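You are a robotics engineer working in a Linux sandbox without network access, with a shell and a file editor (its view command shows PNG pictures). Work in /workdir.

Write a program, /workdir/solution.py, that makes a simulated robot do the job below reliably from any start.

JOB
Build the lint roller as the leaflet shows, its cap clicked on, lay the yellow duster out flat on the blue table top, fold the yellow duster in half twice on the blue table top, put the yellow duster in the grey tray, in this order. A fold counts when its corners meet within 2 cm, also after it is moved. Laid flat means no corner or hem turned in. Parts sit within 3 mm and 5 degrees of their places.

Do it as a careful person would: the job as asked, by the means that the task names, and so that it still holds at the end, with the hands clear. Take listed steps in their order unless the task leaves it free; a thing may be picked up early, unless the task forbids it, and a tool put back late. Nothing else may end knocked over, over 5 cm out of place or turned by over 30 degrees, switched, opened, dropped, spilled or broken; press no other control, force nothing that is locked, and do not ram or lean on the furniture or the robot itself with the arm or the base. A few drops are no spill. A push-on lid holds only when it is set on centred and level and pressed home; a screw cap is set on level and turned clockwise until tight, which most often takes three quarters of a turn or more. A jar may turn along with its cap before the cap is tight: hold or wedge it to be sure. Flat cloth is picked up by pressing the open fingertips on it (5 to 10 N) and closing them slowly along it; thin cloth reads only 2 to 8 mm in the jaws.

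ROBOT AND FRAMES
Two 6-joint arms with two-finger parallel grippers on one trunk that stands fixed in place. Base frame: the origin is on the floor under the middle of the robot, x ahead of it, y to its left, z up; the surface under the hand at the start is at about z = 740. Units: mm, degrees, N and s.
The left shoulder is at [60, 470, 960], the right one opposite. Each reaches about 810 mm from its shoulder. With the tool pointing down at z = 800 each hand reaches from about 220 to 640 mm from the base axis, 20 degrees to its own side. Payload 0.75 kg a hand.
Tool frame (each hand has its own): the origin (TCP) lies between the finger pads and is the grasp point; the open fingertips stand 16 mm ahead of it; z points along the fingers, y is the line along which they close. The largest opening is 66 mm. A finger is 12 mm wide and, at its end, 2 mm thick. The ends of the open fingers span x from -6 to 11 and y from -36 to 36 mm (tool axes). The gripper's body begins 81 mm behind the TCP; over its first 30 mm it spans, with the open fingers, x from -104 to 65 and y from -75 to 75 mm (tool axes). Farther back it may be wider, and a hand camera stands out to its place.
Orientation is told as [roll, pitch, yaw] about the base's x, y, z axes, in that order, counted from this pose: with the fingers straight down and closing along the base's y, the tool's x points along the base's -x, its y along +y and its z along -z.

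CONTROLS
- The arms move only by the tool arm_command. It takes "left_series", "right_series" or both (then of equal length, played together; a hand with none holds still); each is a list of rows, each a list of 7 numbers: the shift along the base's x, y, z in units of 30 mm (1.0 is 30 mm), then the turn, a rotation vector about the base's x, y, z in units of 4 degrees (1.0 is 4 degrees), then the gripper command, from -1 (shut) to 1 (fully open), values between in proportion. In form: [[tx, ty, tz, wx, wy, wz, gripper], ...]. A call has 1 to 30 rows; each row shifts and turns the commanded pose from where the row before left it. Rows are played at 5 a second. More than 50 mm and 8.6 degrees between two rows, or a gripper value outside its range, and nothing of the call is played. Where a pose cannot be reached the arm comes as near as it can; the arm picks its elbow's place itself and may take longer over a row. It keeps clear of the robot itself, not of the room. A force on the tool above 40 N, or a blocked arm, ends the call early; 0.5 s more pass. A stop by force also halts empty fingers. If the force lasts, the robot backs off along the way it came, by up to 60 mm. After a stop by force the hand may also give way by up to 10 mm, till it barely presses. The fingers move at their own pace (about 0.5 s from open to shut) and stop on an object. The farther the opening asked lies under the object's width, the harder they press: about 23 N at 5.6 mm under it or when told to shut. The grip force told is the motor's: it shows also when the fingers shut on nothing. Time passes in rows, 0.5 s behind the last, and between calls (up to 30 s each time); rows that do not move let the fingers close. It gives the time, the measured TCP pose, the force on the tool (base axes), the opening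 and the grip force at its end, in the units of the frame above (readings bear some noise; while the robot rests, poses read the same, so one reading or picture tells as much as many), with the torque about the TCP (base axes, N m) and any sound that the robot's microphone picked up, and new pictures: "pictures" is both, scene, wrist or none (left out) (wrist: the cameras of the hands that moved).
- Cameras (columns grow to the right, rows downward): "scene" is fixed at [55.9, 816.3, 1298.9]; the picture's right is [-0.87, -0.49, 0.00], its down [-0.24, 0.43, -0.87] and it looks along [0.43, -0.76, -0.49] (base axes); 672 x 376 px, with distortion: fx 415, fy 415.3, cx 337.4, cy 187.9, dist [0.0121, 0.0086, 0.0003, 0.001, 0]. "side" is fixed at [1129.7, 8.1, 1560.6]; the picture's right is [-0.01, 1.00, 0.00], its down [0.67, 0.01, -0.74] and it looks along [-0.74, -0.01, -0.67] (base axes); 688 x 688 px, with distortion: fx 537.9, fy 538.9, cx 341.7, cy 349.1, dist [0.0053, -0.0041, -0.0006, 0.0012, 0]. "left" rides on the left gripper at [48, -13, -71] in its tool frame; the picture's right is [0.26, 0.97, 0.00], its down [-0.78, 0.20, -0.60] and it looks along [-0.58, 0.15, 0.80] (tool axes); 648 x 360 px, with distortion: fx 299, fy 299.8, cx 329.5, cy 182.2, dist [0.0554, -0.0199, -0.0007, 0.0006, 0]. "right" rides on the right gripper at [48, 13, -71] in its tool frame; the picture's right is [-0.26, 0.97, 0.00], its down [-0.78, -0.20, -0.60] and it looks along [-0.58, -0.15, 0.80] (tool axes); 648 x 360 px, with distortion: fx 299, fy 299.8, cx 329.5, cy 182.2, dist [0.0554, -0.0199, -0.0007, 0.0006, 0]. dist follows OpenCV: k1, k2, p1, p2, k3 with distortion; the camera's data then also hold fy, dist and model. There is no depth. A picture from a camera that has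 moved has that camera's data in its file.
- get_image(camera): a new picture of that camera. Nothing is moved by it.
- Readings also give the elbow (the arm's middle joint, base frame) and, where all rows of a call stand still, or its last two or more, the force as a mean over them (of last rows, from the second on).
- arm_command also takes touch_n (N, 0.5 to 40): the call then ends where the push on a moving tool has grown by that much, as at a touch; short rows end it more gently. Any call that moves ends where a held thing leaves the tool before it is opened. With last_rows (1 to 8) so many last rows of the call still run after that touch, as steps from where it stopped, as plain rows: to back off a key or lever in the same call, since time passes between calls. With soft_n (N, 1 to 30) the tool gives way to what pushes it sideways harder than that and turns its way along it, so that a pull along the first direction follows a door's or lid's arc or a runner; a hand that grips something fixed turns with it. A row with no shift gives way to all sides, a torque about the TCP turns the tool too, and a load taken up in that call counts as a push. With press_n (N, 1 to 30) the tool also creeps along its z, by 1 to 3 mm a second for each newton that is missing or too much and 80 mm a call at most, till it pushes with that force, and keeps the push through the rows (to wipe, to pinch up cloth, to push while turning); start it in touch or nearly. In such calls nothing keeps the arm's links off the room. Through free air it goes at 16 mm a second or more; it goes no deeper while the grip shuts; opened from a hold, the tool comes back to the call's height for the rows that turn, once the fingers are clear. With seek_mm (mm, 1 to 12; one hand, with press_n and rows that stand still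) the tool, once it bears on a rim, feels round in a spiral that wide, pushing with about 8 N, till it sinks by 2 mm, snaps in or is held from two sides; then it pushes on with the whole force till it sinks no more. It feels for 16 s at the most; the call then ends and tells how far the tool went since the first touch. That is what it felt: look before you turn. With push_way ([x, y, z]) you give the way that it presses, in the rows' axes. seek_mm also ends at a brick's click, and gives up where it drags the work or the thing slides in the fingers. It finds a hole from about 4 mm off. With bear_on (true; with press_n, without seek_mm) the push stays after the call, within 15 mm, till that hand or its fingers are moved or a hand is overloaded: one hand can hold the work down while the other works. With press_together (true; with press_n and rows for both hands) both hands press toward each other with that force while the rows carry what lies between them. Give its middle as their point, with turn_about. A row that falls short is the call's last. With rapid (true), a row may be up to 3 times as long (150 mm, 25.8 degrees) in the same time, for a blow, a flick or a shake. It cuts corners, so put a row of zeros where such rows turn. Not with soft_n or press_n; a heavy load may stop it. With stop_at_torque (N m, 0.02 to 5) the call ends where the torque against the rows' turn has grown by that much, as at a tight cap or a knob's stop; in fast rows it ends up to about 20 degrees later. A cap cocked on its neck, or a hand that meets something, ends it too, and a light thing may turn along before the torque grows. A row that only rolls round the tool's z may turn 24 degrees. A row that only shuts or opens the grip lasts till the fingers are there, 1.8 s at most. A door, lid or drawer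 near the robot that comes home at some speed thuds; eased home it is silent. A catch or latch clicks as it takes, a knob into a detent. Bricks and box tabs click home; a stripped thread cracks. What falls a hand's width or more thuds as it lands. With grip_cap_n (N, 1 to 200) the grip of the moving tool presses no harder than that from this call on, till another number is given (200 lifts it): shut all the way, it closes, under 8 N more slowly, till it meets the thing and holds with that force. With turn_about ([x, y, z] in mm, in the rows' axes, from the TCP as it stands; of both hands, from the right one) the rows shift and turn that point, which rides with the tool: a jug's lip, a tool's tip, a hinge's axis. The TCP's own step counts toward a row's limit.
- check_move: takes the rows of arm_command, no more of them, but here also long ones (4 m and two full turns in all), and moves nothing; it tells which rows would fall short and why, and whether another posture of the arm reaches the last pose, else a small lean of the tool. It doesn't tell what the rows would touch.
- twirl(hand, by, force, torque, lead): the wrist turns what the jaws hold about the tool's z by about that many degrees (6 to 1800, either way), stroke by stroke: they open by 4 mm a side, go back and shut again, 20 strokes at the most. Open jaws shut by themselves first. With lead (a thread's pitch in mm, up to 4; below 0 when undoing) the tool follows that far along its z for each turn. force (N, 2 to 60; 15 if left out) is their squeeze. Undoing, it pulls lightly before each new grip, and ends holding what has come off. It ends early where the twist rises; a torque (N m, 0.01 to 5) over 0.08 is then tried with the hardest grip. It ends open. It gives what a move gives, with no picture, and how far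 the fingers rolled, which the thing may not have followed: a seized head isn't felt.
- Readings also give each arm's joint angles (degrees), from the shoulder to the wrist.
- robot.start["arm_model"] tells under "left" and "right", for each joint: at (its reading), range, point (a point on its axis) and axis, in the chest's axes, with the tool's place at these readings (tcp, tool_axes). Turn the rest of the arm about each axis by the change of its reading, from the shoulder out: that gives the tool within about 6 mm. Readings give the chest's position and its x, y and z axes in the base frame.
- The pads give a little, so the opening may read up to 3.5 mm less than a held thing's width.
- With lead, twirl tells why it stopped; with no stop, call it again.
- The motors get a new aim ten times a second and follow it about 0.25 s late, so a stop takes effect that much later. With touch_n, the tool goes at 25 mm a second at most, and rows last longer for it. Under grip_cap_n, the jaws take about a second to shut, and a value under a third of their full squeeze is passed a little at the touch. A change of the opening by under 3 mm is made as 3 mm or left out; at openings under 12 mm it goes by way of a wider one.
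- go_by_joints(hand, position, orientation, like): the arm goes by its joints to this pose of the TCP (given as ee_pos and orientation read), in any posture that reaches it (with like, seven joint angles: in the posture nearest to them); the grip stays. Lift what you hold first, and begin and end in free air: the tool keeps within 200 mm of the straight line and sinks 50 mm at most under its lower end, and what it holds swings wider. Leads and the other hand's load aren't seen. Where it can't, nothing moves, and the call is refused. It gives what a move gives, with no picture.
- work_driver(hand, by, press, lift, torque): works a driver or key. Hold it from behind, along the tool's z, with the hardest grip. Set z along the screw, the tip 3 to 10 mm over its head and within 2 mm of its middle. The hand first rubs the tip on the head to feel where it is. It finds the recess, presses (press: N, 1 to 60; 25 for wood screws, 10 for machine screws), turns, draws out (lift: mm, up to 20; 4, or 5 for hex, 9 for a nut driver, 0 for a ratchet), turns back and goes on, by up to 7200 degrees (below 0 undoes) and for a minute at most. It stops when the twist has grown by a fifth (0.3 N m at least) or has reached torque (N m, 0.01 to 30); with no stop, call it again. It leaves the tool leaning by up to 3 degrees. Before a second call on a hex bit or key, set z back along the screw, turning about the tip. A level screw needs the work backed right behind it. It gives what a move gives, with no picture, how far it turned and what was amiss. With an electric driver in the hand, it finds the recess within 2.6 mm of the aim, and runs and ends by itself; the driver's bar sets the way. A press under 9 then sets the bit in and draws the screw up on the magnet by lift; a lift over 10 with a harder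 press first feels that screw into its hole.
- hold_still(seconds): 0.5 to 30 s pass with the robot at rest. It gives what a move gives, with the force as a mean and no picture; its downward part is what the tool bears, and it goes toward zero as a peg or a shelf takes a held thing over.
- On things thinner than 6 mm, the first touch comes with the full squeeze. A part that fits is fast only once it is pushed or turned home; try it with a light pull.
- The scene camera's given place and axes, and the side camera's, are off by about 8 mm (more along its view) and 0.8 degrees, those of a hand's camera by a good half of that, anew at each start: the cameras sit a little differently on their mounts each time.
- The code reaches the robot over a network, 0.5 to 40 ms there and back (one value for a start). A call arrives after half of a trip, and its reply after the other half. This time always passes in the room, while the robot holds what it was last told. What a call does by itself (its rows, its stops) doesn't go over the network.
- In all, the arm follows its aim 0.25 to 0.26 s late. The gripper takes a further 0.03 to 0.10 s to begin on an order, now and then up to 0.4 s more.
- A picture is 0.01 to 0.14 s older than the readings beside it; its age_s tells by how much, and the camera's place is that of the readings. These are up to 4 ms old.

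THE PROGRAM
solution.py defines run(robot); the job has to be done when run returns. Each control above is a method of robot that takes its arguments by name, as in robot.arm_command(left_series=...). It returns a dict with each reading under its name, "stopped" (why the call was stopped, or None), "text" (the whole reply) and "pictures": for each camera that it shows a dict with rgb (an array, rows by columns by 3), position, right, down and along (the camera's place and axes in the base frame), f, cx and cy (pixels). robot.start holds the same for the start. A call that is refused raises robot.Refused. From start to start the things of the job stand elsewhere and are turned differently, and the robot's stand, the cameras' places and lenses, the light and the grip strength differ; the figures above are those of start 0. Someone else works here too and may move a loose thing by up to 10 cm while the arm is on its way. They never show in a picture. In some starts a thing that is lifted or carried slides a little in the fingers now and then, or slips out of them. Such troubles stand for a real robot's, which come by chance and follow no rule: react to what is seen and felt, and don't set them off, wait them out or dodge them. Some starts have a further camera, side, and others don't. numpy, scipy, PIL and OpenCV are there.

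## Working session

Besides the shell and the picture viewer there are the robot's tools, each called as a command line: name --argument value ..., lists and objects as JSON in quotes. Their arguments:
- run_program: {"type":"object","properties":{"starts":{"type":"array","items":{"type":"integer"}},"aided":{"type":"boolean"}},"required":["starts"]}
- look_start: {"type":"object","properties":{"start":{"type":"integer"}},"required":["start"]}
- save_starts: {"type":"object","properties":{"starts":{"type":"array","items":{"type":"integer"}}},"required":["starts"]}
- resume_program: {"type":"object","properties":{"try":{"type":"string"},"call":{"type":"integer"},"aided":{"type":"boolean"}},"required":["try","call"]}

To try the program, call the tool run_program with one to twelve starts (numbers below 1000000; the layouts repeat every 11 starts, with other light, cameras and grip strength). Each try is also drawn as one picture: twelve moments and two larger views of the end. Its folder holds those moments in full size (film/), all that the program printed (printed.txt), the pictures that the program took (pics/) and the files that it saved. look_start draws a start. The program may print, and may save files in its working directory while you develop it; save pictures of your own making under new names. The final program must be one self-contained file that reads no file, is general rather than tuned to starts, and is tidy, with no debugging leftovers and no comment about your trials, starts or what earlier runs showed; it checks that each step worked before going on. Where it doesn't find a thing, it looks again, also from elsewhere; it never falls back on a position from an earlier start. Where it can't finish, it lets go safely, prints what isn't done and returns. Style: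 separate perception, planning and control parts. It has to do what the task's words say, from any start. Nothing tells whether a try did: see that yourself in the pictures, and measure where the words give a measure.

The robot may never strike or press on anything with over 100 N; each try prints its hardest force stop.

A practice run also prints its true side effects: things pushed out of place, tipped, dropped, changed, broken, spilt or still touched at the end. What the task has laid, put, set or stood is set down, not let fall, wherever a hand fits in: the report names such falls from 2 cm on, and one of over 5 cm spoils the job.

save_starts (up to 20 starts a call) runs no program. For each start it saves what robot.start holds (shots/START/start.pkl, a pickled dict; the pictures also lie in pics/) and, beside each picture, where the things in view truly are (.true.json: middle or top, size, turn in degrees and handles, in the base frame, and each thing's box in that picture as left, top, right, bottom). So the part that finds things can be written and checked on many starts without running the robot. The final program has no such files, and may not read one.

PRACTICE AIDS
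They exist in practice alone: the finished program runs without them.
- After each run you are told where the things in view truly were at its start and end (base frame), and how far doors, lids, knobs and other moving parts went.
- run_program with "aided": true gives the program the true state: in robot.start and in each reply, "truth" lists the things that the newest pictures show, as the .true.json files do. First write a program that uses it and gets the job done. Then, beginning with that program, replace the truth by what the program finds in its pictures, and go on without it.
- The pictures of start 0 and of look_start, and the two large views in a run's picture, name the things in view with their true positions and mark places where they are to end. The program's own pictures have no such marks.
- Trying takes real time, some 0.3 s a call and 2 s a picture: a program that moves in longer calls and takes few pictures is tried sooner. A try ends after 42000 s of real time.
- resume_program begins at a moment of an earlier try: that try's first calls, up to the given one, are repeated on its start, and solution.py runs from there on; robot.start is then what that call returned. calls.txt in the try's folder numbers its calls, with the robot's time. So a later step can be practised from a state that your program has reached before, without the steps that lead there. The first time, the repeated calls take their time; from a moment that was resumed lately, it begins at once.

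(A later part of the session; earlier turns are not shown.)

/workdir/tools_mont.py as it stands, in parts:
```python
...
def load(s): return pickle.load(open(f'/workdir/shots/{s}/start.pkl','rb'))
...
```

```bash
cd /workdir; ls -R runs/002_start0 | head -60; cut -c1-700 runs/002_start0/printed.txt | head -90; head -8 runs/002_start0/calls.txt
```

```text
runs/002_start0:
calls.txt
film
film.png
pics
printed.txt
solution.py
test.pkl

runs/002_start0/film:
00_0s.png
01_5s.png
02_5s.png
03_10s.png
04_16s.png
05_16s.png
06_21s.png
07_21s.png
08_26s.png
09_32s.png
10_32s.png
11_36s.png

runs/002_start0/pics:
000_left.json
000_left.png
000_right.json
000_right.png
000_scene.json
000_scene.png
000_side.json
000_side.png
043_left.json
043_left.png
044_left.json
044_left.png
044_right.json
044_right.png
045_left.json
045_left.png
045_right.json
045_right.png
047_left.json
047_left.png
047_right.json
047_right.png
048_left.json
048_left.png
048_right.json
048_right.png
050_side.json
050_side.png
['Refused', 'start']
start 0.0 [347.0, 232.9, 1046.8] [0.6, 0.9, -0.1] [-0.2, -0.2, -0.2] 65.9 0.1 [39.5, 3.3, 0.0, 88.6, 0.1, 89.3, 39.3] None
[{'name': 'roller drum', 'centre': [359.0, 143.0, 784.0], 'size': [37.0, 35.0, 88.0], 'yaw': 127.0, 'tilt': 0, 'foot_top_z': [740.0, 828.0]}, {'name': 'bearing ring', 'centre': [234.0, 122.0, 746.0], 'size': [33.0, 31.0, 12.0], 'yaw': 3.0, 'tilt': 0, 'foot_top_z': [740.0, 752.0]}, {'name': 'fresh lint roll', 'centre': [332.0, 284.0, 790.0], 'size': [47.0, 47.0, 100.0], 'yaw': -126.0, 'tilt': 0, 'foot_top_z': [740.0, 840.0]}, {'name': 'roller cover', 'centre': [460.0, 396.0, 802.0], 'size': [55.0, 55.0, 125.0], 'yaw': -13.0, 'tilt': 0, 'foot_top_z': [740.0, 865.0]}, {'name': 'roller end cap', 'centre': [259.0, 361.0, 749.0], 'size': [44.0, 42.0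, 18.0], 'yaw': 2.0, 'tilt': 0, 'foot_top_z': [74
zero 1.0 [347.0, 233.0, 1046.8] [0.7, 0.9, -0.1] [-0.7, 1.4, -0.1] 65.9 0.1 [39.5, 3.3, 0.0, 88.6, 0.1, 89.3, 39.3] None
time_s: 1.0
left_ee_pos: [347.0, 233.0, 1046.8]
left_orientation: [0.7, 0.9, -0.1]
left_force: [-0.7, 1.4, -0.1]
left_mean force: [0.17, 0.58, 0.04]
left_ft_torque: [-0.11, -0.03, -0.01]
left_grip_width: 65.9
left_finger_force: 0.1
left_joint angles: [39.5, 3.3, 0.0, 88.6, 0.1, 89.3, 39.3]
left_elbow: [119.1, 420.8, 1255.9]
right_ee_pos: [342.6, -83.1, 1020.3]
right_orientation: [-1.1, 0.8, 0.3]
right_force: [1.6, 1.9, 1.1]
right_mean force: [0.99, 1.69, 0.6]
right_ft_torque: [0.0, 0.08, 0.02]
right_grip_width: 65.9
right_finger_force: 0.0
right_joint angles: [53.9, 25.9, 0.0, 61.1, 0.0, 94.4, 53.5]
right_elbow: [168.9, -321.0, 1204.1]
left joints allow a turn about the tool's z of: [210.0, -130.0]
chest position: [0.0, 0.1, 960.0]
chest axes: [[1.0, 0.0, 0.0], [0.0, 1.0, 0.0], [0.0, 0.0, 1.0]]
dict_keys(['stopped', 'text', 'time_s', 'left_ee_pos', 'left_orientation', 'left_force', 'left_mean force', 'left_ft_torque', 'left_grip_width', 'left_finger_force', 'left_joint angles', 'left_elbow', 'right_ee_pos', 'right_orientation', 'right_force', 'right_mean force', 'right_ft_torque', 'right_grip_width', 'right_finger_force', 'right_joint angles', 'right_elbow', "left joints allow a turn about the tool's z of", 'chest position', 'chest axes', 'truth', 'pictures'])
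zero 1.9 [347.0, 233.0, 1046.8] [0.7, 0.9, -0.1] [-0.4, -0.5, -0.7] 65.9 0.0 [39.5, 3.3, 0.0, 88.6, 0.1, 89.3, 39.3] None
+30x 2.6 [373.5, 233.9, 1047.3] [0.7, 1.0, 0.0] [-6.0, 4.4, -3.7] 65.9 0.1 [37.0, 7.2, 0.0, 83.4, 0.0, 90.7, 37.0] None
zero 3.6 [374.0, 233.6, 1047.2] [0.7, 1.0, 0.0] [-5.0, 4.1, -2.7] 65.9 0.1 [37.0, 7.4, 0.0, 83.2, 0.0, 90.7, 36.9] None
-30x 4.3 [348.9, 232.5, 1046.4] [1.0, 1.2, -0.3] [5.6, -4.6, 2.9] 65.9 0.1 [39.4, 3.9, 0.0, 87.9, 0.0, 89.8, 39.1] None
zero 5.2 [348.1, 232.9, 1046.1] [1.0, 1.3, -0.2] [6.6, -4.7, 1.7] 65.9 0.0 [39.4, 3.7, 0.0, 88.1, 0.0, 89.8, 39.1] None
+1x 6.0 [348.3, 232.7, 1046.1] [1.0, 1.2, -0.2] [5.2, -3.6, 1.3] 65.9 0.0 [39.4, 3.7, 0.0, 88.1, 0.0, 89.7, 39.1] None
+1x 6.7 [348.6, 232.5, 1046.1] [0.9, 1.1, -0.2] [1.5, -2.2, 2.0] 65.9 0.0 [39.4, 3.7, 0.0, 88.2, 0.0, 89.6, 39.1] None
+1x 7.4 [348.5, 232.6, 1046.1] [0.9, 1.1, -0.2] [-1.0, 0.0, -2.2] 65.9 0.0 [39.4, 3.7, 0.0, 88.2, 0.0, 89.6, 39.1] None
+1x 8.2 [348.3, 232.8, 1046.2] [0.9, 1.2, -0.2] [-4.6, 2.2, -3.7] 65.9 0.2 [39.4, 3.7, 0.0, 88.1, 0.0, 89.7, 39.1] None
+1x 8.9 [348.5, 232.9, 1046.3] [0.9, 1.1, -0.2] [-3.0, 2.3, -2.2] 65.9 0.0 [39.4, 3.7, 0.0, 88.1, 0.0, 89.7, 39.1] None
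+1x 9.6 [349.9, 232.9, 1047.3] [0.8, 1.0, -0.1] [-5.9, 5.6, -3.4] 65.9 0.2 [39.3, 3.8, 0.0, 87.8, 0.0, 89.7, 39.1] None
+1y 10.4 [350.2, 232.9, 1047.5] [0.8, 0.9, -0.2] [-5.9, 3.7, -2.2] 65.9 0.0 [39.3, 3.8, 0.0, 87.8, 0.0, 89.7, 39.1] None
+1y 11.1 [351.8, 234.0, 1047.5] [0.7, 0.8, -0.1] [0.5, -0.6, 1.0] 65.9 0.1 [39.0, 3.8, 0.0, 87.8, 0.0, 89.6, 38.8] None
+1y 11.8 [351.8, 234.0, 1047.4] [0.7, 0.8, -0.1] [0.3, -1.6, 0.9] 65.9 0.0 [39.0, 3.8, 0.0, 87.8, 0.0, 89.5, 38.8] None
+1y 12.6 [352.2, 234.4, 1047.2] [0.7, 0.8, -0.1] [0.7, -1.4, 0.7] 65.9 0.0 [38.8, 3.8, 0.0, 87.8, 0.0, 89.5, 38.6] None
+1y 13.3 [352.4, 234.6, 1047.0] [0.7, 0.8, -0.2] [3.6, -3.9, 2.4] 65.9 0.0 [38.8, 3.8, 0.0, 87.9, 0.0, 89.5, 38.6] None
+1y 14.0 [353.2, 236.3, 1046.1] [0.7, 0.9, -0.1] [3.8, -4.2, 2.3] 65.9 0.1 [38.6, 3.8, 0.0, 88.0, 0.0, 89.4, 38.4] None
-1y 14.8 [352.9, 236.6, 1046.1] [0.8, 1.0, -0.1] [0.5, -1.1, -0.3] 65.9 0.0 [38.5, 3.8, 0.0, 88.1, 0.0, 89.5, 38.4] None
-1y 15.5 [352.9, 236.6, 1046.1] [0.8, 1.0, -0.1] [0.0, 1.3, -1.6] 65.9 0.0 [38.5, 3.8, 0.0, 88.1, 0.0, 89.5, 38.4] None
-1y 16.2 [352.8, 236.7, 1046.1] [0.8, 1.0, -0.1] [-2.2, 2.3, -1.7] 65.9 0.0 [38.5, 3.8, 0.0, 88.0, 0.0, 89.5, 38.4] None
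-1y 17.0 [352.8, 236.7, 1046.4] [0.8, 1.0, -0.1] [-3.9, 3.6, -2.5] 65.9 0.1 [38.5, 3.8, 0.0, 88.0, 0.0, 89.6, 38.4] None
-1y 17.7 [353.1, 236.3, 1047.5] [0.8, 0.9, -0.1] [-4.3, 5.0, -2.7] 65.9 0.0 [38.6, 3.8, 0.0, 87.7, 0.0, 89.7, 38.4] None
-1y 18.4 [352.9, 235.7, 1047.6] [0.8, 0.9, -0.1] [-3.8, 4.1, -1.4] 65.9 0.0 [38.7, 3.8, 0.0, 87.7, 0.0, 89.7, 38.5] None
+1z 19.2 [352.4, 235.7, 1047.4] [0.8, 1.0, -0.1] [-3.5, 5.4, -2.8] 65.9 0.0 [38.7, 3.8, 0.0, 87.7, 0.0, 89.8, 38.6] None
+1z 19.9 [352.4, 235.6, 1047.5] [0.8, 1.0, -0.1] [-4.2, 4.8, -3.3] 65.9 0.0 [38.8, 3.8, 0.0, 87.7, 0.0, 89.8, 38.6] None
+1z 20.6 [352.0, 234.5, 1049.2] [0.8, 1.0, -0.1] [-5.2, 5.1, -3.2] 65.9 0.0 [38.9, 3.9, 0.0, 87.4, 0.0, 90.1, 38.7] None
+1z 21.4 [352.0, 234.5, 1049.6] [0.8, 1.0, -0.1] [-4.7, 3.6, -3.6] 65.9 0.1 [38.9, 3.9, 0.0, 87.3, 0.0, 90.2, 38.7] None
+1z 22.1 [352.0, 234.4, 1050.1] [0.8, 1.0, -0.1] [-4.2, 4.6, -3.4] 65.9 0.0 [38.9, 3.9, 0.0, 87.2, 0.0, 90.2, 38.7] None
+1z 22.8 [351.9, 234.7, 1051.4] [0.8, 1.0, -0.1] [-4.7, 4.1, -3.9] 65.9 0.1 [38.9, 3.9, 0.0, 87.0, 0.0, 90.5, 38.7] None
-1z 23.6 [352.1, 234.4, 1051.4] [0.8, 1.0, -0.1] [-5.2, 4.8, -2.3] 65.9 0.0 [38.9, 3.9, 0.0, 86.9, 0.0, 90.5, 38.7] None
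-1z 24.3 [352.7, 233.8, 1051.3] [0.7, 0.8, -0.1] [-2.3, 2.1, -0.2] 65.9 0.1 [38.9, 3.9, 0.0, 86.9, 0.0, 90.3, 38.7] None
-1z 25.1 [352.7, 233.8, 1051.3] [0.7, 0.8, -0.1] [-1.7, 2.7, -1.0] 65.9 0.1 [38.9, 3.9, 0.0, 86.9, 0.0, 90.3, 38.7] None
-1z 25.8 [353.2, 233.3, 1051.2] [0.6, 0.7, -0.1] [0.2, 1.0, 1.1] 65.9 0.1 [38.9, 4.0, 0.0, 86.9, 0.0, 90.1, 38.7] None
-1z 26.5 [353.7, 233.0, 1051.2] [0.5, 0.6, -0.1] [-0.7, 1.0, 0.6] 65.9 0.0 [38.9, 4.0, 0.0, 86.9, 0.0, 90.0, 38.7] None
-1z 27.2 [354.2, 232.6, 1050.8] [0.4, 0.5, -0.1] [-0.7, 0.4, 1.6] 65.9 0.1 [38.9, 4.0, 0.0, 86.9, 0.0, 89.8, 38.7] None
+60z 28.2 [353.1, 233.5, 1105.5] [0.7, 0.9, -0.1] [-6.5, 4.7, -3.0] 65.9 0.1 [38.9, 4.9, 0.0, 75.3, 0.0, 101.0, 38.7] None
pitch-32 29.5 [355.3, 230.4, 1104.2] [1.0, -30.4, -0.6] [4.7, -6.1, 3.1] 65.9 0.1 [51.3, -9.3, 0.0, 97.3, -24.7, 74.0, 54.0] None
{'position': array([ 278.2,  218. , 1141.2]), 'right': array([-0.2197,  0.9686, -0.1164]), 'down': array([0.3663, 0.1925, 0.9104]), 'along': array([ 0.9042,  0.1574, -0.397 ]), 'f': 299.0, 'cx': 329.5, 'cy': 182.2, 'fy': 299.8, 'dist': array([ 0.0554, -0.0199, -0.0007,  0.0006,  0.    ]), 'model': 'radial', 'age_s': 0.049, 'rgb': (360, 648, 3)}
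[{'name': 'roller drum', 'centre': [359.0, 143.0, 784.0], 'size': [37.0, 35.0, 88.0], 'yaw': 127.0, 'tilt': 0, 'foot_top_z': [740.0, 828.0]}, {'name': 'bearing ring', 'centre': [234.0, 122.0, 746.0], 'size': [33.0, 31.0, 12.0], 'yaw': 3.0, 'tilt': 0, 'foot_top_z': [740.0, 752.0]}, {'name': 'fresh lint roll', 'centre': [332.0, 284.0, 790.0], 'size': [47.0, 47.0, 100.0], 'yaw': -126.0, 'tilt': 0, 'foot_top_z': [740.0, 840.0]}, {'name': 'roller cover', 'centre': [460.0, 396.0, 802.0], 'size': [55.0, 55.0, 125.0], 'yaw': -13.0, 'tilt': 0, 'foot_top_z': [740.0, 865.0]}, {'name': 'roller end cap', 'centre': [259.0, 361.0, 749.0], 'size': [44.0, 42.0, 18.0], 'yaw': 2.0, 'tilt': 0, 'foot_top_z': [74
grip 30.7 [355.7, 231.6, 1104.4] [1.2, -30.8, -0.7] [2.4, -3.1, -0.6] 50.0 0.0 [51.3, -9.4, 0.0, 97.5, -25.1, 73.8, 54.1] None
grip 31.8 [355.4, 231.7, 1104.4] [1.2, -30.7, -0.7] [4.8, -3.4, 0.8] 32.9 0.0 [51.3, -9.4, 0.0, 97.5, -25.1, 73.9, 54.1] None
grip 33.0 [355.0, 231.4, 1104.3] [1.3, -30.7, -0.7] [1.9, -0.2, -0.4] 15.9 0.0 [51.4, -9.4, 0.0, 97.5, -25.2, 73.9, 54.2] None
grip 34.1 [355.0, 231.4, 1104.3] [1.3, -30.8, -0.7] [2.7, -1.6, 0.9] 0.0 17.9 [51.4, -9.5, 0.0, 97.5, -25.2, 73.9, 54.2] None
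{'stopped': None, 'text': 'left hand would fall short: row 1, 2 (row 1: the arm is stretched; short by 29.0 mm and 0.0 degrees; no clear posture reaches the last pose from here)', 'left hand would fall short': 'row 1, 2 (row 1: the arm is stretched; short by 29.0 mm and 0.0 degrees; no clear posture reaches the last pose from here)', 'truth': [{'name': 'roller drum', 'centre': [359.0, 143.0, 784.0], 'size': [37.0, 35.0, 88.0], 'yaw': 127.0, 'tilt': 0, 'foot_top_z': [740.0, 828.0]}, {'name': 'bearing ring', 'centre': [234.0, 122.0, 746.0], 'size': [33.0, 31.0, 12.0], 'yaw': 3.0, 'tilt': 0, 'foot_top_z': [740.0, 752.0]}, {'name': 'fresh lint roll', 'centre': [332.0, 284.0, 790.0], 'size': [47.
taken dict_keys(['stopped', 'text', 'taken', 'truth', 'pictures'])
time_s: 35.7
left_ee_pos: [355.0, 231.4, 1104.3]
left_orientation: [1.3, -30.8, -0.7]
left_force: [1.9, -1.2, 2.2]
left_mean force: [2.23, -2.0, 1.33]
left_ft_torque: [0.04, 0.13, -0.02]
left_grip_width: 0.0
left_finger_force: 18.1
left_joint angles: [51.4, -9.5, 0.0, 97.5, -25.2, 73.9, 54.2]
left_elbow: [65.9, 462.9, 1265.9]
right_ee_pos: [342.0, -83.1, 1020.6]
right_orientation: [-1.3, 0.8, 0.3]
right_force: [-1.8, -2.4, -1.3]
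right_mean force: [-2.21, -3.18, -1.06]
right_ft_torque: [-0.01, 0.09, 0.03]
right_grip_width: 0.0
right_finger_force: 18.2
1 1.0 s arm_command
2 1.9 s arm_command
3 2.6 s arm_command
4 3.6 s arm_command
5 4.3 s arm_command
6 5.2 s arm_command
7 6.0 s arm_command
8 6.7 s arm_command
```

```bash
mkdir -p /workdir/dev; cd /workdir; cat > dev/lib0.py <<'EOF'
import numpy as np, pickle, time, os
from scipy.spatial.transform import Rotation as Rot
R0=np.diag([-1.,1.,-1.])
def rpy2R(o): return Rot.from_euler('xyz',o,degrees=True).as_matrix()@R0
def R2rpy(R): return Rot.from_matrix(R@R0).as_euler('xyz',degrees=True)
def rotv(v): return Rot.from_rotvec(np.radians(v)).as_matrix()
def logR(R): return np.degrees(Rot.from_matrix(R).as_rotvec())
def tool(yaw=0,pitch=0,roll=0): return rpy2R([roll,pitch,yaw])
class Rig:
    def __init__(s,robot):
        s.r=robot; s.last=robot.start; s.log=[]; s.t0=time.time()
        s.cmd={h:s.pose(h) for h in ('left','right')}
        s.grip={h:(1.0 if s.last[h+'_grip_width']>60 else -1.0) for h in ('left','right')}
        s.keep('start',robot.start)
    def pose(s,h): return np.array(s.last[h+'_ee_pos']),rpy2R(s.last[h+'_orientation'])
    def keep(s,tag,r):
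        d={k:v for k,v in r.items() if k!='text'}; d['tag']=tag; d['cmd']=dict(s.cmd); s.log.append(d)
    def save(s): pickle.dump(s.log,open('log.pkl','wb'))
    def show(s,tag,h):
        r=s.last
        print(f"{tag:14s} {h[0]} t={r['time_s']} rt={time.time()-s.t0:.0f}",r[h+'_ee_pos'],r[h+'_orientation'],'F',r.get(h+'_mean force',r[h+'_force']),'w',r[h+'_grip_width'],r[h+'_finger_force'],'cmd',np.round(s.cmd[h][0],1),r['stopped'] or '', r.get('sound',''))
    def rows(s,h,rows,tag='',**kw): return s.send({h:rows},tag,**kw)
    def send(s,series,tag='',**kw):
        n=max(len(v) for v in series.values())
        for i in range(0,n,30):
            k=dict(kw)
            if i+30<n: k.pop('pictures',None)
            part={h:[list(map(float,x)) for x in v[i:i+30]] for h,v in series.items()}
            r=s.r.arm_command(**{h+'_series':v for h,v in part.items()},**k)
            s.last=r
            for h,v in part.items():
                p,R=s.cmd[h]
                for x in v: p=p+30*np.array(x[:3]); R=rotv(4*np.array(x[3:6]))@R
                s.cmd[h]=(p,R); s.grip[h]=v[-1][6]
                if r['stopped'] or 'press_n' in kw or 'soft_n' in kw: s.cmd[h]=s.pose(h)
            s.keep(tag,r)
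            if r['stopped']: print('STOP',r['text']); break
        if tag:
            for h in series: s.show(tag,h)
        return r
    def go(s,goals,tag='',step=40,turn=7,hold=1,grip=None,**kw):
        d={}
        for h,(p,R) in goals.items():
            p0,Q=s.cmd[h]
            d[h]=((np.array(p,float)-p0) if p is not None else np.zeros(3), logR(R@Q.T) if R is not None else np.zeros(3))
        n=int(max(1,*[np.ceil(max(np.linalg.norm(a)/step,np.linalg.norm(b)/turn)) for a,b in d.values()]))
        ser={}
        for h,(a,b) in d.items():
            g=s.grip[h] if grip is None else grip
            ser[h]=[[*(a/n/30),*(b/n/4),g]]*n+[[0]*6+[g]]*hold
        return s.send(ser,tag,**kw)
    def move(s,h,p,R=None,tag='',**kw): return s.go({h:(p,R)},tag,**kw)
    def pic(s,cam,tag=''):
        r=s.r.get_image(camera=cam); d=dict(s.last); d['pictures']=r['pictures']
        if 'truth' in r: d['truth']=r['truth']
        s.keep(tag,d); return r['pictures'][cam]
    def truth(s,name):
        for d in reversed(s.log):
            for t in d.get('truth',[]):
                if t['name']==name: return t
def look_pose(h,eye,target,spin=0):
    """tool pose with camera at eye looking at target, picture 'down' pointing up/away"""
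    sg=1 if h=='left' else -1
    cp=np.array([48,-13*sg,-71.]); along=np.array([-.58,.15*sg,.8]); right=np.array([.26*sg,.97,0])
    along/=np.linalg.norm(along); right-=along*(right@along); right/=np.linalg.norm(right)
    Rc=np.column_stack([right,np.cross(along,right),along])
    a=np.array(target,float)-eye; a/=np.linalg.norm(a)
    r=np.cross([0,0,1.],a); r/=np.linalg.norm(r)
    W=rotv(a*spin)@np.column_stack([r,np.cross(a,r),a])
    R=W@Rc.T
    return np.array(eye)-R@cp,R
EOF
cat > solution.py <<'EOF'
import sys; sys.path.insert(0,'/workdir/dev')
from lib0 import *
def run(robot):
    g=Rig(robot)
    H=np.array(g.truth('lint roller handle')['centre'])
    L='left'; Rr='right'
    g.go({L:([330,250,1080],tool()),Rr:([330,-250,1050],tool())},'init',pictures='wrist')
    for w in (0.5,0,-0.5,-1,1):
        g.go({L:(None,None),Rr:(None,None)},'grip',grip=w,hold=3,pictures='wrist')
    for p,o in [([H[0]-20,H[1],1060],(0,0,0)),([H[0]-20,H[1],1000],(0,0,0)),([H[0]-60,H[1],990],(0,0,0)),([H[0]-100,H[1],1000],(0,-20,0)),
                ([H[0]-20,H[1],1000],(0,-20,0)),([H[0]-20,H[1],1000],(-30,-20,0)),([H[0]-20,H[1],1000],(-30,0,0)),([H[0]-20,H[1],1000],(-60,0,0)),([H[0]-20,H[1],1000],(30,0,0)),
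                ([H[0]-20,H[1],1050],(0,20,0)),([H[0]-120,H[1],1050],(0,20,0)),([H[0]-120,H[1]+100,1050],(-30,20,0)),([H[0]-120,H[1]-100,1050],(0,20,0)),([H[0]-120,H[1],1100],(-30,30,0)),
                ([H[0]-120,H[1],1000],(-30,0,10)),([H[0]-120,H[1],1000],(-30,0,-10)),([H[0]-150,H[1],940],(-30,-20,0)),([H[0]-50,H[1]+30,1060],(0,-30,0)),
                ([300,200,1000],(-45,10,0)),([280,300,1000],(-45,10,0)),([280,400,1050],(-45,0,0))]:
        g.move(L,p,tool(*o),'look',hold=2,pictures='wrist')
    for eye,t in [([300,-50,1100],[H[0],H[1],850]),([400,0,1000],[H[0],H[1],850]),([430,30,950],[H[0],H[1],880]),([430,30,900],[H[0],H[1],840]),([350,-100,1000],[H[0]-100,H[1],780])]:
        p,R=look_pose(Rr,np.array(eye,float),t)
        g.move(Rr,p,R,'rlook',hold=2,pictures='wrist')
    for p,o in [([400,-120,1050],(30,10,0)),([450,-120,1050],(0,25,0)),([400,-300,1050],(0,20,0)),([400,-100,950],(45,10,0))]:
        g.move(Rr,p,tool(*o),'look',hold=2,pictures='wrist')
    g.save()
EOF
```

```text
(no output)
```

run_program --starts '[0,4,7]' --aided true

```text
start 0: the program ran to its end; ended at 65 s after 36 calls; force stops 0; side effects: none; picture: runs/003_start0/film.png
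truly, at the start (base frame, mm): roller drum middle [359.0, 143.0, 784.0], turned 127.0 degrees; bearing ring middle [234.0, 122.0, 746.0], turned 3.0 degrees; fresh lint roll middle [332.0, 284.0, 790.0], turned -126.0 degrees; roller cover middle [460.0, 396.0, 802.0], turned -13.0 degrees; roller end cap middle [259.0, 361.0, 749.0], turned 2.0 degrees; yellow duster middle [444.0, -84.0, 762.0], its own corners [[485.0, 10.0, 771.0], [437.0, -81.0, 741.0], [375.0, -159.0, 743.0], [514.0, -82.0, 759.0]], 18% lying open; blue table top top [560.0, -45.0, 740.0], turned -90.0 degrees; tray top [390.0, -390.0, 744.0], turned -90.0 degrees; lint roller handle middle [490.0, 225.0, 849.0], turned -90.0 degrees; grey tray middle [390.0, -390.0, 755.0], turned -90.0 degrees; leaflet middle [701.0, 298.0, 873.0], turned -74.0 degrees
truly, at the end (base frame, mm): roller drum middle [359.0, 143.0, 784.0], turned 127.0 degrees; bearing ring middle [234.0, 122.0, 746.0], turned 3.0 degrees; fresh lint roll middle [332.0, 284.0, 790.0], turned -126.0 degrees; roller cover middle [460.0, 396.0, 802.0], turned -13.0 degrees; roller end cap middle [259.0, 361.0, 749.0], turned 2.0 degrees; yellow duster middle [444.0, -84.0, 762.0], its own corners [[485.0, 10.0, 771.0], [437.0, -81.0, 741.0], [375.0, -159.0, 743.0], [514.0, -82.0, 759.0]], 18% lying open; blue table top top [560.0, -45.0, 740.0], turned -90.0 degrees; tray top [390.0, -390.0, 744.0], turned -90.0 degrees; lint roller handle middle [490.0, 225.0, 849.0], turned -90.0 degrees; grey tray middle [390.0, -390.0, 755.0], turned -90.0 degrees
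0.]  
look           l t=31.2 rt=26 [369.9, 323.2, 1045.6] [-0.6, 19.2, -28.3] F [7.95, -3.93, 1.96] w 65.9 0.0 cmd [ 370.  325. 1050.]  
look           l t=33.2 rt=27 [369.6, 126.6, 1044.6] [0.3, 18.5, 1.5] F [-8.71, 7.73, -4.17] w 65.9 0.1 cmd [ 370.  125. 1050.]  
look           l t=34.5 rt=28 [369.6, 182.3, 1066.5] [1.0, 25.5, -15.7] F [7.5, -5.5, 2.4] w 65.9 0.1 cmd [ 370.  225. 1100.]  
look           l t=36.5 rt=30 [368.2, 186.9, 967.8] [3.6, -6.2, -18.3] F [5.81, -5.45, 0.32] w 65.9 0.0 cmd [ 370.  225. 1000.]  
look           l t=38.0 rt=31 [367.8, 186.4, 967.5] [-15.7, -1.9, -16.5] F [6.8, -5.16, 0.23] w 65.9 0.1 cmd [ 370.  225. 1000.]  
look           l t=39.8 rt=32 [338.2, 189.8, 907.6] [-10.9, -23.8, -16.1] F [5.27, -4.27, -1.54] w 65.9 0.2 cmd [340. 225. 940.]  
look           l t=41.7 rt=34 [434.1, 218.0, 1031.3] [-13.0, -34.0, 14.2] F [-4.69, 4.11, -1.66] w 65.9 0.1 cmd [ 440.  255. 1060.]  
look           l t=44.4 rt=36 [296.2, 166.0, 973.3] [-4.1, 5.3, -31.9] F [-4.53, 5.25, -1.62] w 65.9 0.0 cmd [ 300.  200. 1000.]  
look           l t=46.0 rt=37 [276.4, 263.0, 973.8] [-4.4, 5.5, -32.1] F [4.17, -4.25, 0.65] w 65.9 0.1 cmd [ 280.  300. 1000.]  
look           l t=47.5 rt=38 [277.3, 361.2, 1024.7] [-6.8, -4.6, -32.2] F [4.02, -2.23, 2.04] w 65.9 0.0 cmd [ 280.  400. 1050.]  
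rlook          r t=50.7 rt=40 [340.8, 0.7, 1043.8] [-3.3, -15.1, 70.3] F [-6.38, -11.36, -5.17] w 65.9 0.0 cmd [ 339.     5.4 1045.9]  
rlook          r t=52.0 rt=41 [422.8, 62.1, 949.2] [-3.9, -19.6, 83.3] F [-5.7, -9.1, -1.0] w 65.9 0.0 cmd [427.4  66.8 952.1]  
rlook          r t=53.4 rt=43 [450.3, 100.1, 916.1] [-7.4, -31.9, 89.3] F [-6.31, -7.16, 0.3] w 65.9 0.0 cmd [454.4 107.3 919.3]  
rlook          r t=54.7 rt=44 [449.7, 102.4, 853.1] [-7.8, -33.7, 89.5] F [12.44, 16.5, -2.2] w 65.9 0.0 cmd [454.8 108.5 872.9]  
rlook          r t=56.7 rt=46 [356.7, -32.6, 943.9] [-2.6, -17.8, 97.6] F [7.07, 9.15, -0.22] w 65.9 0.0 cmd [359.2 -30.2 949.4]  
look           r t=59.8 rt=48 [394.8, -122.0, 1053.7] [0.6, 10.3, 30.2] F [-9.31, -8.99, -5.29] w 65.9 0.1 cmd [ 400. -120. 1050.]  
look           r t=60.8 rt=49 [409.0, -120.7, 1051.8] [1.5, 12.2, 24.0] F [-10.3, -9.6, -8.2] w 65.9 0.1 cmd [ 450. -120. 1050.]  
look           r t=62.8 rt=50 [357.8, -299.6, 1056.0] [-0.2, 9.0, 23.3] F [6.31, 4.51, 2.58] w 65.9 0.1 cmd [ 400. -300. 1050.]  
look           r t=65.1 rt=52 [354.0, -107.7, 953.4] [-3.6, -0.3, 67.5] F [-6.04, -7.39, -2.07] w 65.9 0.1 cmd [ 400. -100.  950.]

start 4: the program ran to its end; ended at 65 s after 36 calls; force stops 0; side effects: none; picture: runs/003_start4/film.png
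truly, at the start (base frame, mm): roller drum middle [251.0, 101.0, 784.0], turned -35.0 degrees; bearing ring middle [523.0, 111.0, 746.0], turned -113.0 degrees; fresh lint roll middle [421.0, 366.0, 790.0], turned -69.0 degrees; roller cover middle [262.0, 370.0, 802.0], turned 33.0 degrees; roller end cap middle [434.0, 210.0, 749.0], turned 3.0 degrees; yellow duster middle [494.0, -39.0, 763.0], its own corners [[543.0, 60.0, 745.0], [477.0, -35.0, 741.0], [392.0, -89.0, 742.0], [566.0, -65.0, 742.0]], 18% lying open; blue table top top [560.0, 5.0, 740.0], turned -90.0 degrees; tray top [390.0, -340.0, 744.0], turned -90.0 degrees; lint roller handle middle [490.0, 275.0, 849.0], turned -90.0 degrees; grey tray middle [390.0, -340.0, 755.0], turned -90.0 degrees; leaflet middle [713.0, 275.0, 873.0], turned -107.0 degrees
truly, at the end (base frame, mm): roller drum middle [251.0, 101.0, 784.0], turned -35.0 degrees; bearing ring middle [523.0, 111.0, 746.0], turned -113.0 degrees; fresh lint roll middle [421.0, 366.0, 790.0], turned -69.0 degrees; roller cover middle [262.0, 370.0, 802.0], turned 33.0 degrees; roller end cap middle [434.0, 210.0, 749.0], turned 3.0 degrees; yellow duster middle [494.0, -39.0, 763.0], its own corners [[543.0, 60.0, 745.0], [477.0, -35.0, 741.0], [392.0, -89.0, 742.0], [566.0, -65.0, 742.0]], 18% lying open; blue table top top [560.0, 5.0, 740.0], turned -90.0 degrees; tray top [390.0, -340.0, 744.0], turned -90.0 degrees; lint roller handle middle [490.0, 275.0, 849.0], turned -90.0 degrees; grey tray middle [390.0, -340.0, 755.0], turned -90.0 degrees
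]  
look           l t=31.6 rt=25 [371.8, 372.2, 1048.9] [-1.0, 20.7, -30.2] F [8.22, -3.48, 2.49] w 65.8 0.0 cmd [ 370.  375. 1050.]  
look           l t=33.5 rt=27 [369.9, 176.5, 1049.8] [0.0, 20.1, 0.1] F [-8.78, 7.21, -4.79] w 65.8 0.1 cmd [ 370.  175. 1050.]  
look           l t=34.8 rt=28 [369.6, 236.7, 1074.4] [0.6, 27.8, -18.8] F [-1.8, 0.4, -3.0] w 65.8 0.0 cmd [ 370.  275. 1100.]  
look           l t=36.8 rt=29 [371.4, 242.0, 980.5] [4.7, -4.1, -21.2] F [7.23, -4.4, 1.04] w 65.8 0.0 cmd [ 370.  275. 1000.]  
look           l t=38.3 rt=30 [368.9, 239.1, 980.1] [-14.7, -1.1, -19.9] F [7.2, -4.7, 1.05] w 65.8 0.1 cmd [ 370.  275. 1000.]  
look           l t=40.0 rt=32 [339.7, 242.7, 922.6] [-8.7, -22.6, -19.5] F [5.98, -3.33, -0.49] w 65.8 0.2 cmd [340. 275. 940.]  
look           l t=42.0 rt=33 [435.2, 270.8, 1038.6] [-10.0, -32.6, 10.6] F [-5.58, 3.6, -2.42] w 65.8 0.1 cmd [ 440.  305. 1060.]  
look           l t=44.7 rt=35 [298.5, 170.5, 982.4] [-3.4, 7.0, -34.4] F [-5.71, 6.43, -2.84] w 65.8 0.0 cmd [ 300.  200. 1000.]  
look           l t=46.2 rt=36 [278.3, 262.9, 983.8] [-3.7, 6.9, -35.2] F [4.99, -4.94, 1.65] w 65.8 0.1 cmd [ 280.  300. 1000.]  
look           l t=47.7 rt=37 [278.9, 364.3, 1035.9] [-5.5, -3.5, -35.4] F [4.53, -2.69, 2.82] w 65.8 0.0 cmd [ 280.  400. 1050.]  
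rlook          r t=50.9 rt=39 [338.3, 8.5, 1049.1] [-4.0, -18.1, 74.7] F [-5.83, -9.96, -4.58] w 65.5 0.0 cmd [ 336.2   10.7 1049.8]  
rlook          r t=52.6 rt=41 [422.3, 70.8, 953.9] [-4.9, -24.1, 87.4] F [-9.85, -12.81, -3.12] w 65.5 0.0 cmd [424.1  71.7 957.7]  
rlook          r t=53.9 rt=42 [448.5, 109.8, 918.6] [-8.8, -35.8, 93.8] F [-1.86, -1.97, 0.55] w 65.5 0.1 cmd [450.3 110.2 924.2]  
rlook          r t=55.2 rt=43 [445.8, 109.7, 855.9] [-8.6, -36.7, 93.9] F [11.77, 15.74, -2.39] w 65.5 0.1 cmd [450.5 111.1 877.3]  
rlook          r t=57.1 rt=45 [358.4, -24.7, 945.3] [-3.4, -21.7, 99.2] F [5.96, 8.52, -0.06] w 65.5 0.1 cmd [358.4 -27.  954. ]  
look           r t=60.3 rt=47 [400.0, -118.2, 1051.1] [0.7, 10.5, 30.3] F [-10.06, -9.68, -5.45] w 65.5 0.1 cmd [ 400. -120. 1050.]  
look           r t=61.0 rt=48 [407.3, -119.8, 1050.8] [1.3, 12.2, 26.3] F [-8.6, -7.5, -5.0] w 65.5 0.0 cmd [ 450. -120. 1050.]  
look           r t=63.0 rt=49 [358.5, -297.5, 1051.6] [-0.8, 8.1, 25.4] F [6.47, 4.25, 2.5] w 65.5 0.1 cmd [ 400. -300. 1050.]  
look           r t=65.4 rt=51 [353.9, -105.3, 950.0] [-4.1, -1.0, 70.2] F [-5.49, -6.81, -1.41] w 65.5 0.1 cmd [ 400. -100.  950.]

start 7: the program ran to its end; ended at 65 s after 36 calls; force stops 0; side effects: none; picture: runs/003_start7/film.png
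truly, at the start (base frame, mm): roller drum middle [394.0, 209.0, 784.0], turned 146.0 degrees; bearing ring middle [357.0, 27.0, 746.0], turned -159.0 degrees; fresh lint roll middle [316.0, 329.0, 790.0], turned -138.0 degrees; roller cover middle [491.0, 236.0, 802.0], turned -123.0 degrees; roller end cap middle [293.0, 104.0, 749.0], turned -70.0 degrees; yellow duster middle [516.0, -216.0, 761.0], its own corners [[553.0, -104.0, 762.0], [509.0, -210.0, 741.0], [432.0, -316.0, 741.0], [584.0, -200.0, 750.0]], 18% lying open; blue table top top [560.0, -145.0, 740.0], turned -90.0 degrees; tray top [390.0, -490.0, 744.0], turned -90.0 degrees; lint roller handle middle [490.0, 125.0, 849.0], turned -90.0 degrees; leaflet middle [684.0, 126.0, 873.0], turned -88.0 degrees; grey tray middle [390.0, -490.0, 755.0], turned -90.0 degrees
truly, at the end (base frame, mm): roller drum middle [394.0, 209.0, 784.0], turned 146.0 degrees; bearing ring middle [357.0, 27.0, 746.0], turned -159.0 degrees; fresh lint roll middle [316.0, 329.0, 790.0], turned -138.0 degrees; roller cover middle [491.0, 236.0, 802.0], turned -123.0 degrees; roller end cap middle [293.0, 104.0, 749.0], turned -70.0 degrees; yellow duster middle [516.0, -216.0, 761.0], its own corners [[553.0, -104.0, 762.0], [509.0, -210.0, 741.0], [432.0, -316.0, 741.0], [584.0, -200.0, 750.0]], 18% lying open; blue table top top [560.0, -145.0, 740.0], turned -90.0 degrees; tray top [390.0, -490.0, 744.0], turned -90.0 degrees; lint roller handle middle [490.0, 125.0, 849.0], turned -90.0 degrees; model drawer unit middle [330.0, 730.0, 769.0], turned -90.0 degrees; grey tray middle [390.0, -490.0, 755.0], turned -90.0 degrees
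5. 1050.]  
look           l t=31.3 rt=24 [359.0, 231.0, 1023.1] [0.9, 10.5, -14.6] F [6.37, -5.9, 1.99] w 65.9 0.0 cmd [ 370.  225. 1050.]  
look           l t=33.5 rt=26 [362.1, 35.0, 1024.3] [1.4, 9.5, 15.4] F [-4.89, 7.13, -1.87] w 65.9 0.1 cmd [ 370.   25. 1050.]  
look           l t=35.0 rt=27 [360.5, 110.3, 1056.9] [4.0, 18.1, -7.8] F [11.4, -13.1, 5.2] w 65.9 0.1 cmd [ 370.  125. 1100.]  
look           l t=36.9 rt=29 [359.6, 115.4, 959.0] [2.8, -13.4, -11.2] F [6.38, -7.77, 0.41] w 65.9 0.2 cmd [ 370.  125. 1000.]  
look           l t=38.5 rt=30 [357.7, 113.9, 959.8] [-16.0, -6.1, -7.4] F [6.55, -7.38, 0.41] w 65.9 0.1 cmd [ 370.  125. 1000.]  
look           l t=40.2 rt=31 [329.4, 117.7, 901.6] [-14.8, -29.0, -6.2] F [5.16, -6.25, -1.66] w 65.9 0.1 cmd [340. 125. 940.]  
look           l t=42.2 rt=33 [425.1, 145.8, 1023.5] [-19.6, -38.4, 25.5] F [-4.45, 6.01, -1.59] w 65.9 0.1 cmd [ 440.  155. 1060.]  
look           l t=44.9 rt=34 [287.9, 188.2, 968.6] [-4.3, -1.4, -24.1] F [2.38, -3.91, 1.73] w 65.9 0.0 cmd [ 300.  200. 1000.]  
look           l t=46.5 rt=36 [268.5, 287.5, 969.1] [-4.4, -1.2, -24.0] F [4.15, -4.58, 0.8] w 65.9 0.0 cmd [ 280.  300. 1000.]  
look           l t=48.0 rt=37 [269.2, 387.6, 1020.7] [-8.2, -10.6, -23.5] F [3.92, -1.51, 2.5] w 65.9 0.0 cmd [ 280.  400. 1050.]  
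rlook          r t=50.8 rt=39 [345.4, -11.5, 1034.8] [-1.7, -7.8, 57.1] F [-6.52, -11.2, -4.93] w 65.9 0.1 cmd [ 344.8   -9.6 1037.8]  
rlook          r t=52.0 rt=40 [392.8, 21.7, 977.4] [-1.3, -7.9, 63.9] F [-2.2, -1.5, 1.0] w 65.9 0.0 cmd [435.6  48.5 937.6]  
rlook          r t=53.3 rt=41 [424.9, 63.7, 939.2] [-3.5, -20.0, 68.1] F [3.61, 5.83, 2.08] w 65.9 0.0 cmd [469.   90.6 901.9]  
rlook          r t=54.7 rt=42 [425.4, 64.3, 881.9] [-4.1, -22.5, 68.3] F [10.19, 15.45, -0.86] w 65.9 0.0 cmd [470.6  93.2 856.8]  
rlook          r t=56.6 rt=43 [321.7, -67.6, 973.7] [-0.6, -8.3, 89.3] F [5.77, 8.45, 1.06] w 65.9 0.0 cmd [361.2 -40.5 937.9]  
look           r t=59.6 rt=45 [357.2, -145.1, 1093.9] [-1.1, 10.6, 25.3] F [-8.27, -8.46, -6.29] w 65.9 0.0 cmd [ 400. -120. 1050.]  
look           r t=60.5 rt=46 [372.8, -145.7, 1093.4] [-1.0, 14.7, 16.2] F [-10.1, -9.6, -7.8] w 65.9 0.1 cmd [ 450. -120. 1050.]  
look           r t=62.5 rt=48 [324.6, -324.4, 1093.5] [-1.9, 10.1, 15.4] F [5.68, 3.74, 3.34] w 65.9 0.0 cmd [ 400. -300. 1050.]  
look           r t=64.8 rt=49 [321.8, -130.1, 992.1] [-3.9, 0.7, 59.8] F [-4.5, -6.67, -2.42] w 65.9 0.2 cmd [ 400. -100.  950.]
```

```bash
cd /workdir; cat > dev/v.py <<'EOF'
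import pickle,cv2,numpy as np,glob,sys
def logof(run): return pickle.load(open(glob.glob(f'/workdir/runs/{run}*/log.pkl')[0],'rb'))
def pics(log,cam=None):
    return [(i,c,p) for i,d in enumerate(log) for c,p in d.get('pictures',{}).items() if cam is None or c==cam or (isinstance(cam,tuple) and c in cam)]
def mont(ims,name='m',cols=3,labels=None,size=None):
    ims=[np.ascontiguousarray(i).copy() for i in ims]
    if size is None: size=(ims[0].shape[1],ims[0].shape[0])
    ims=[cv2.resize(i,size,interpolation=cv2.INTER_AREA if i.shape[1]>size[0] else cv2.INTER_CUBIC) for i in ims]
    ims=[np.dstack([i]*3) if i.ndim==2 else i for i in ims]
    if labels is not None:
        for i,l in zip(ims,labels): cv2.putText(i,str(l),(5,20),0,0.6,(255,0,0),2)
    while len(ims)%cols: ims.append(np.zeros_like(ims[0]))
    m=np.vstack([np.hstack(ims[i:i+cols]) for i in range(0,len(ims),cols)])
    cv2.imwrite(f'/workdir/view/{name}.png',m[...,::-1])
EOF
cd dev; python3 -c "
from v import *
L=logof('003_start0')
print([k for k in L[21].keys()])
for d in L: 
    for k in d:
        if 'short' in k: print(k,d[k])
P=[x for x in pics(L) if x[0] in (1,6,7,8,9,10,11,16,17,27,28,29,30,31) or x[0]==5 and x[1]=='left']
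mont([p['rgb'] for i,c,p in P][:15],labels=[f'{i}{c}' for i,c,p in P])
"
```

```text
['stopped', 'time_s', 'left_ee_pos', 'left_orientation', 'left_force', 'left_mean force', 'left_ft_torque', 'left_grip_width', 'left_finger_force', 'left_joint angles', 'left_elbow', 'right_ee_pos', 'right_orientation', 'right_force', 'right_mean force', 'right_ft_torque', 'right_grip_width', 'right_finger_force', 'right_joint angles', 'right_elbow', "left joints allow a turn about the tool's z of", 'chest position', 'chest axes', 'truth', 'pictures', 'tag', 'cmd']
```

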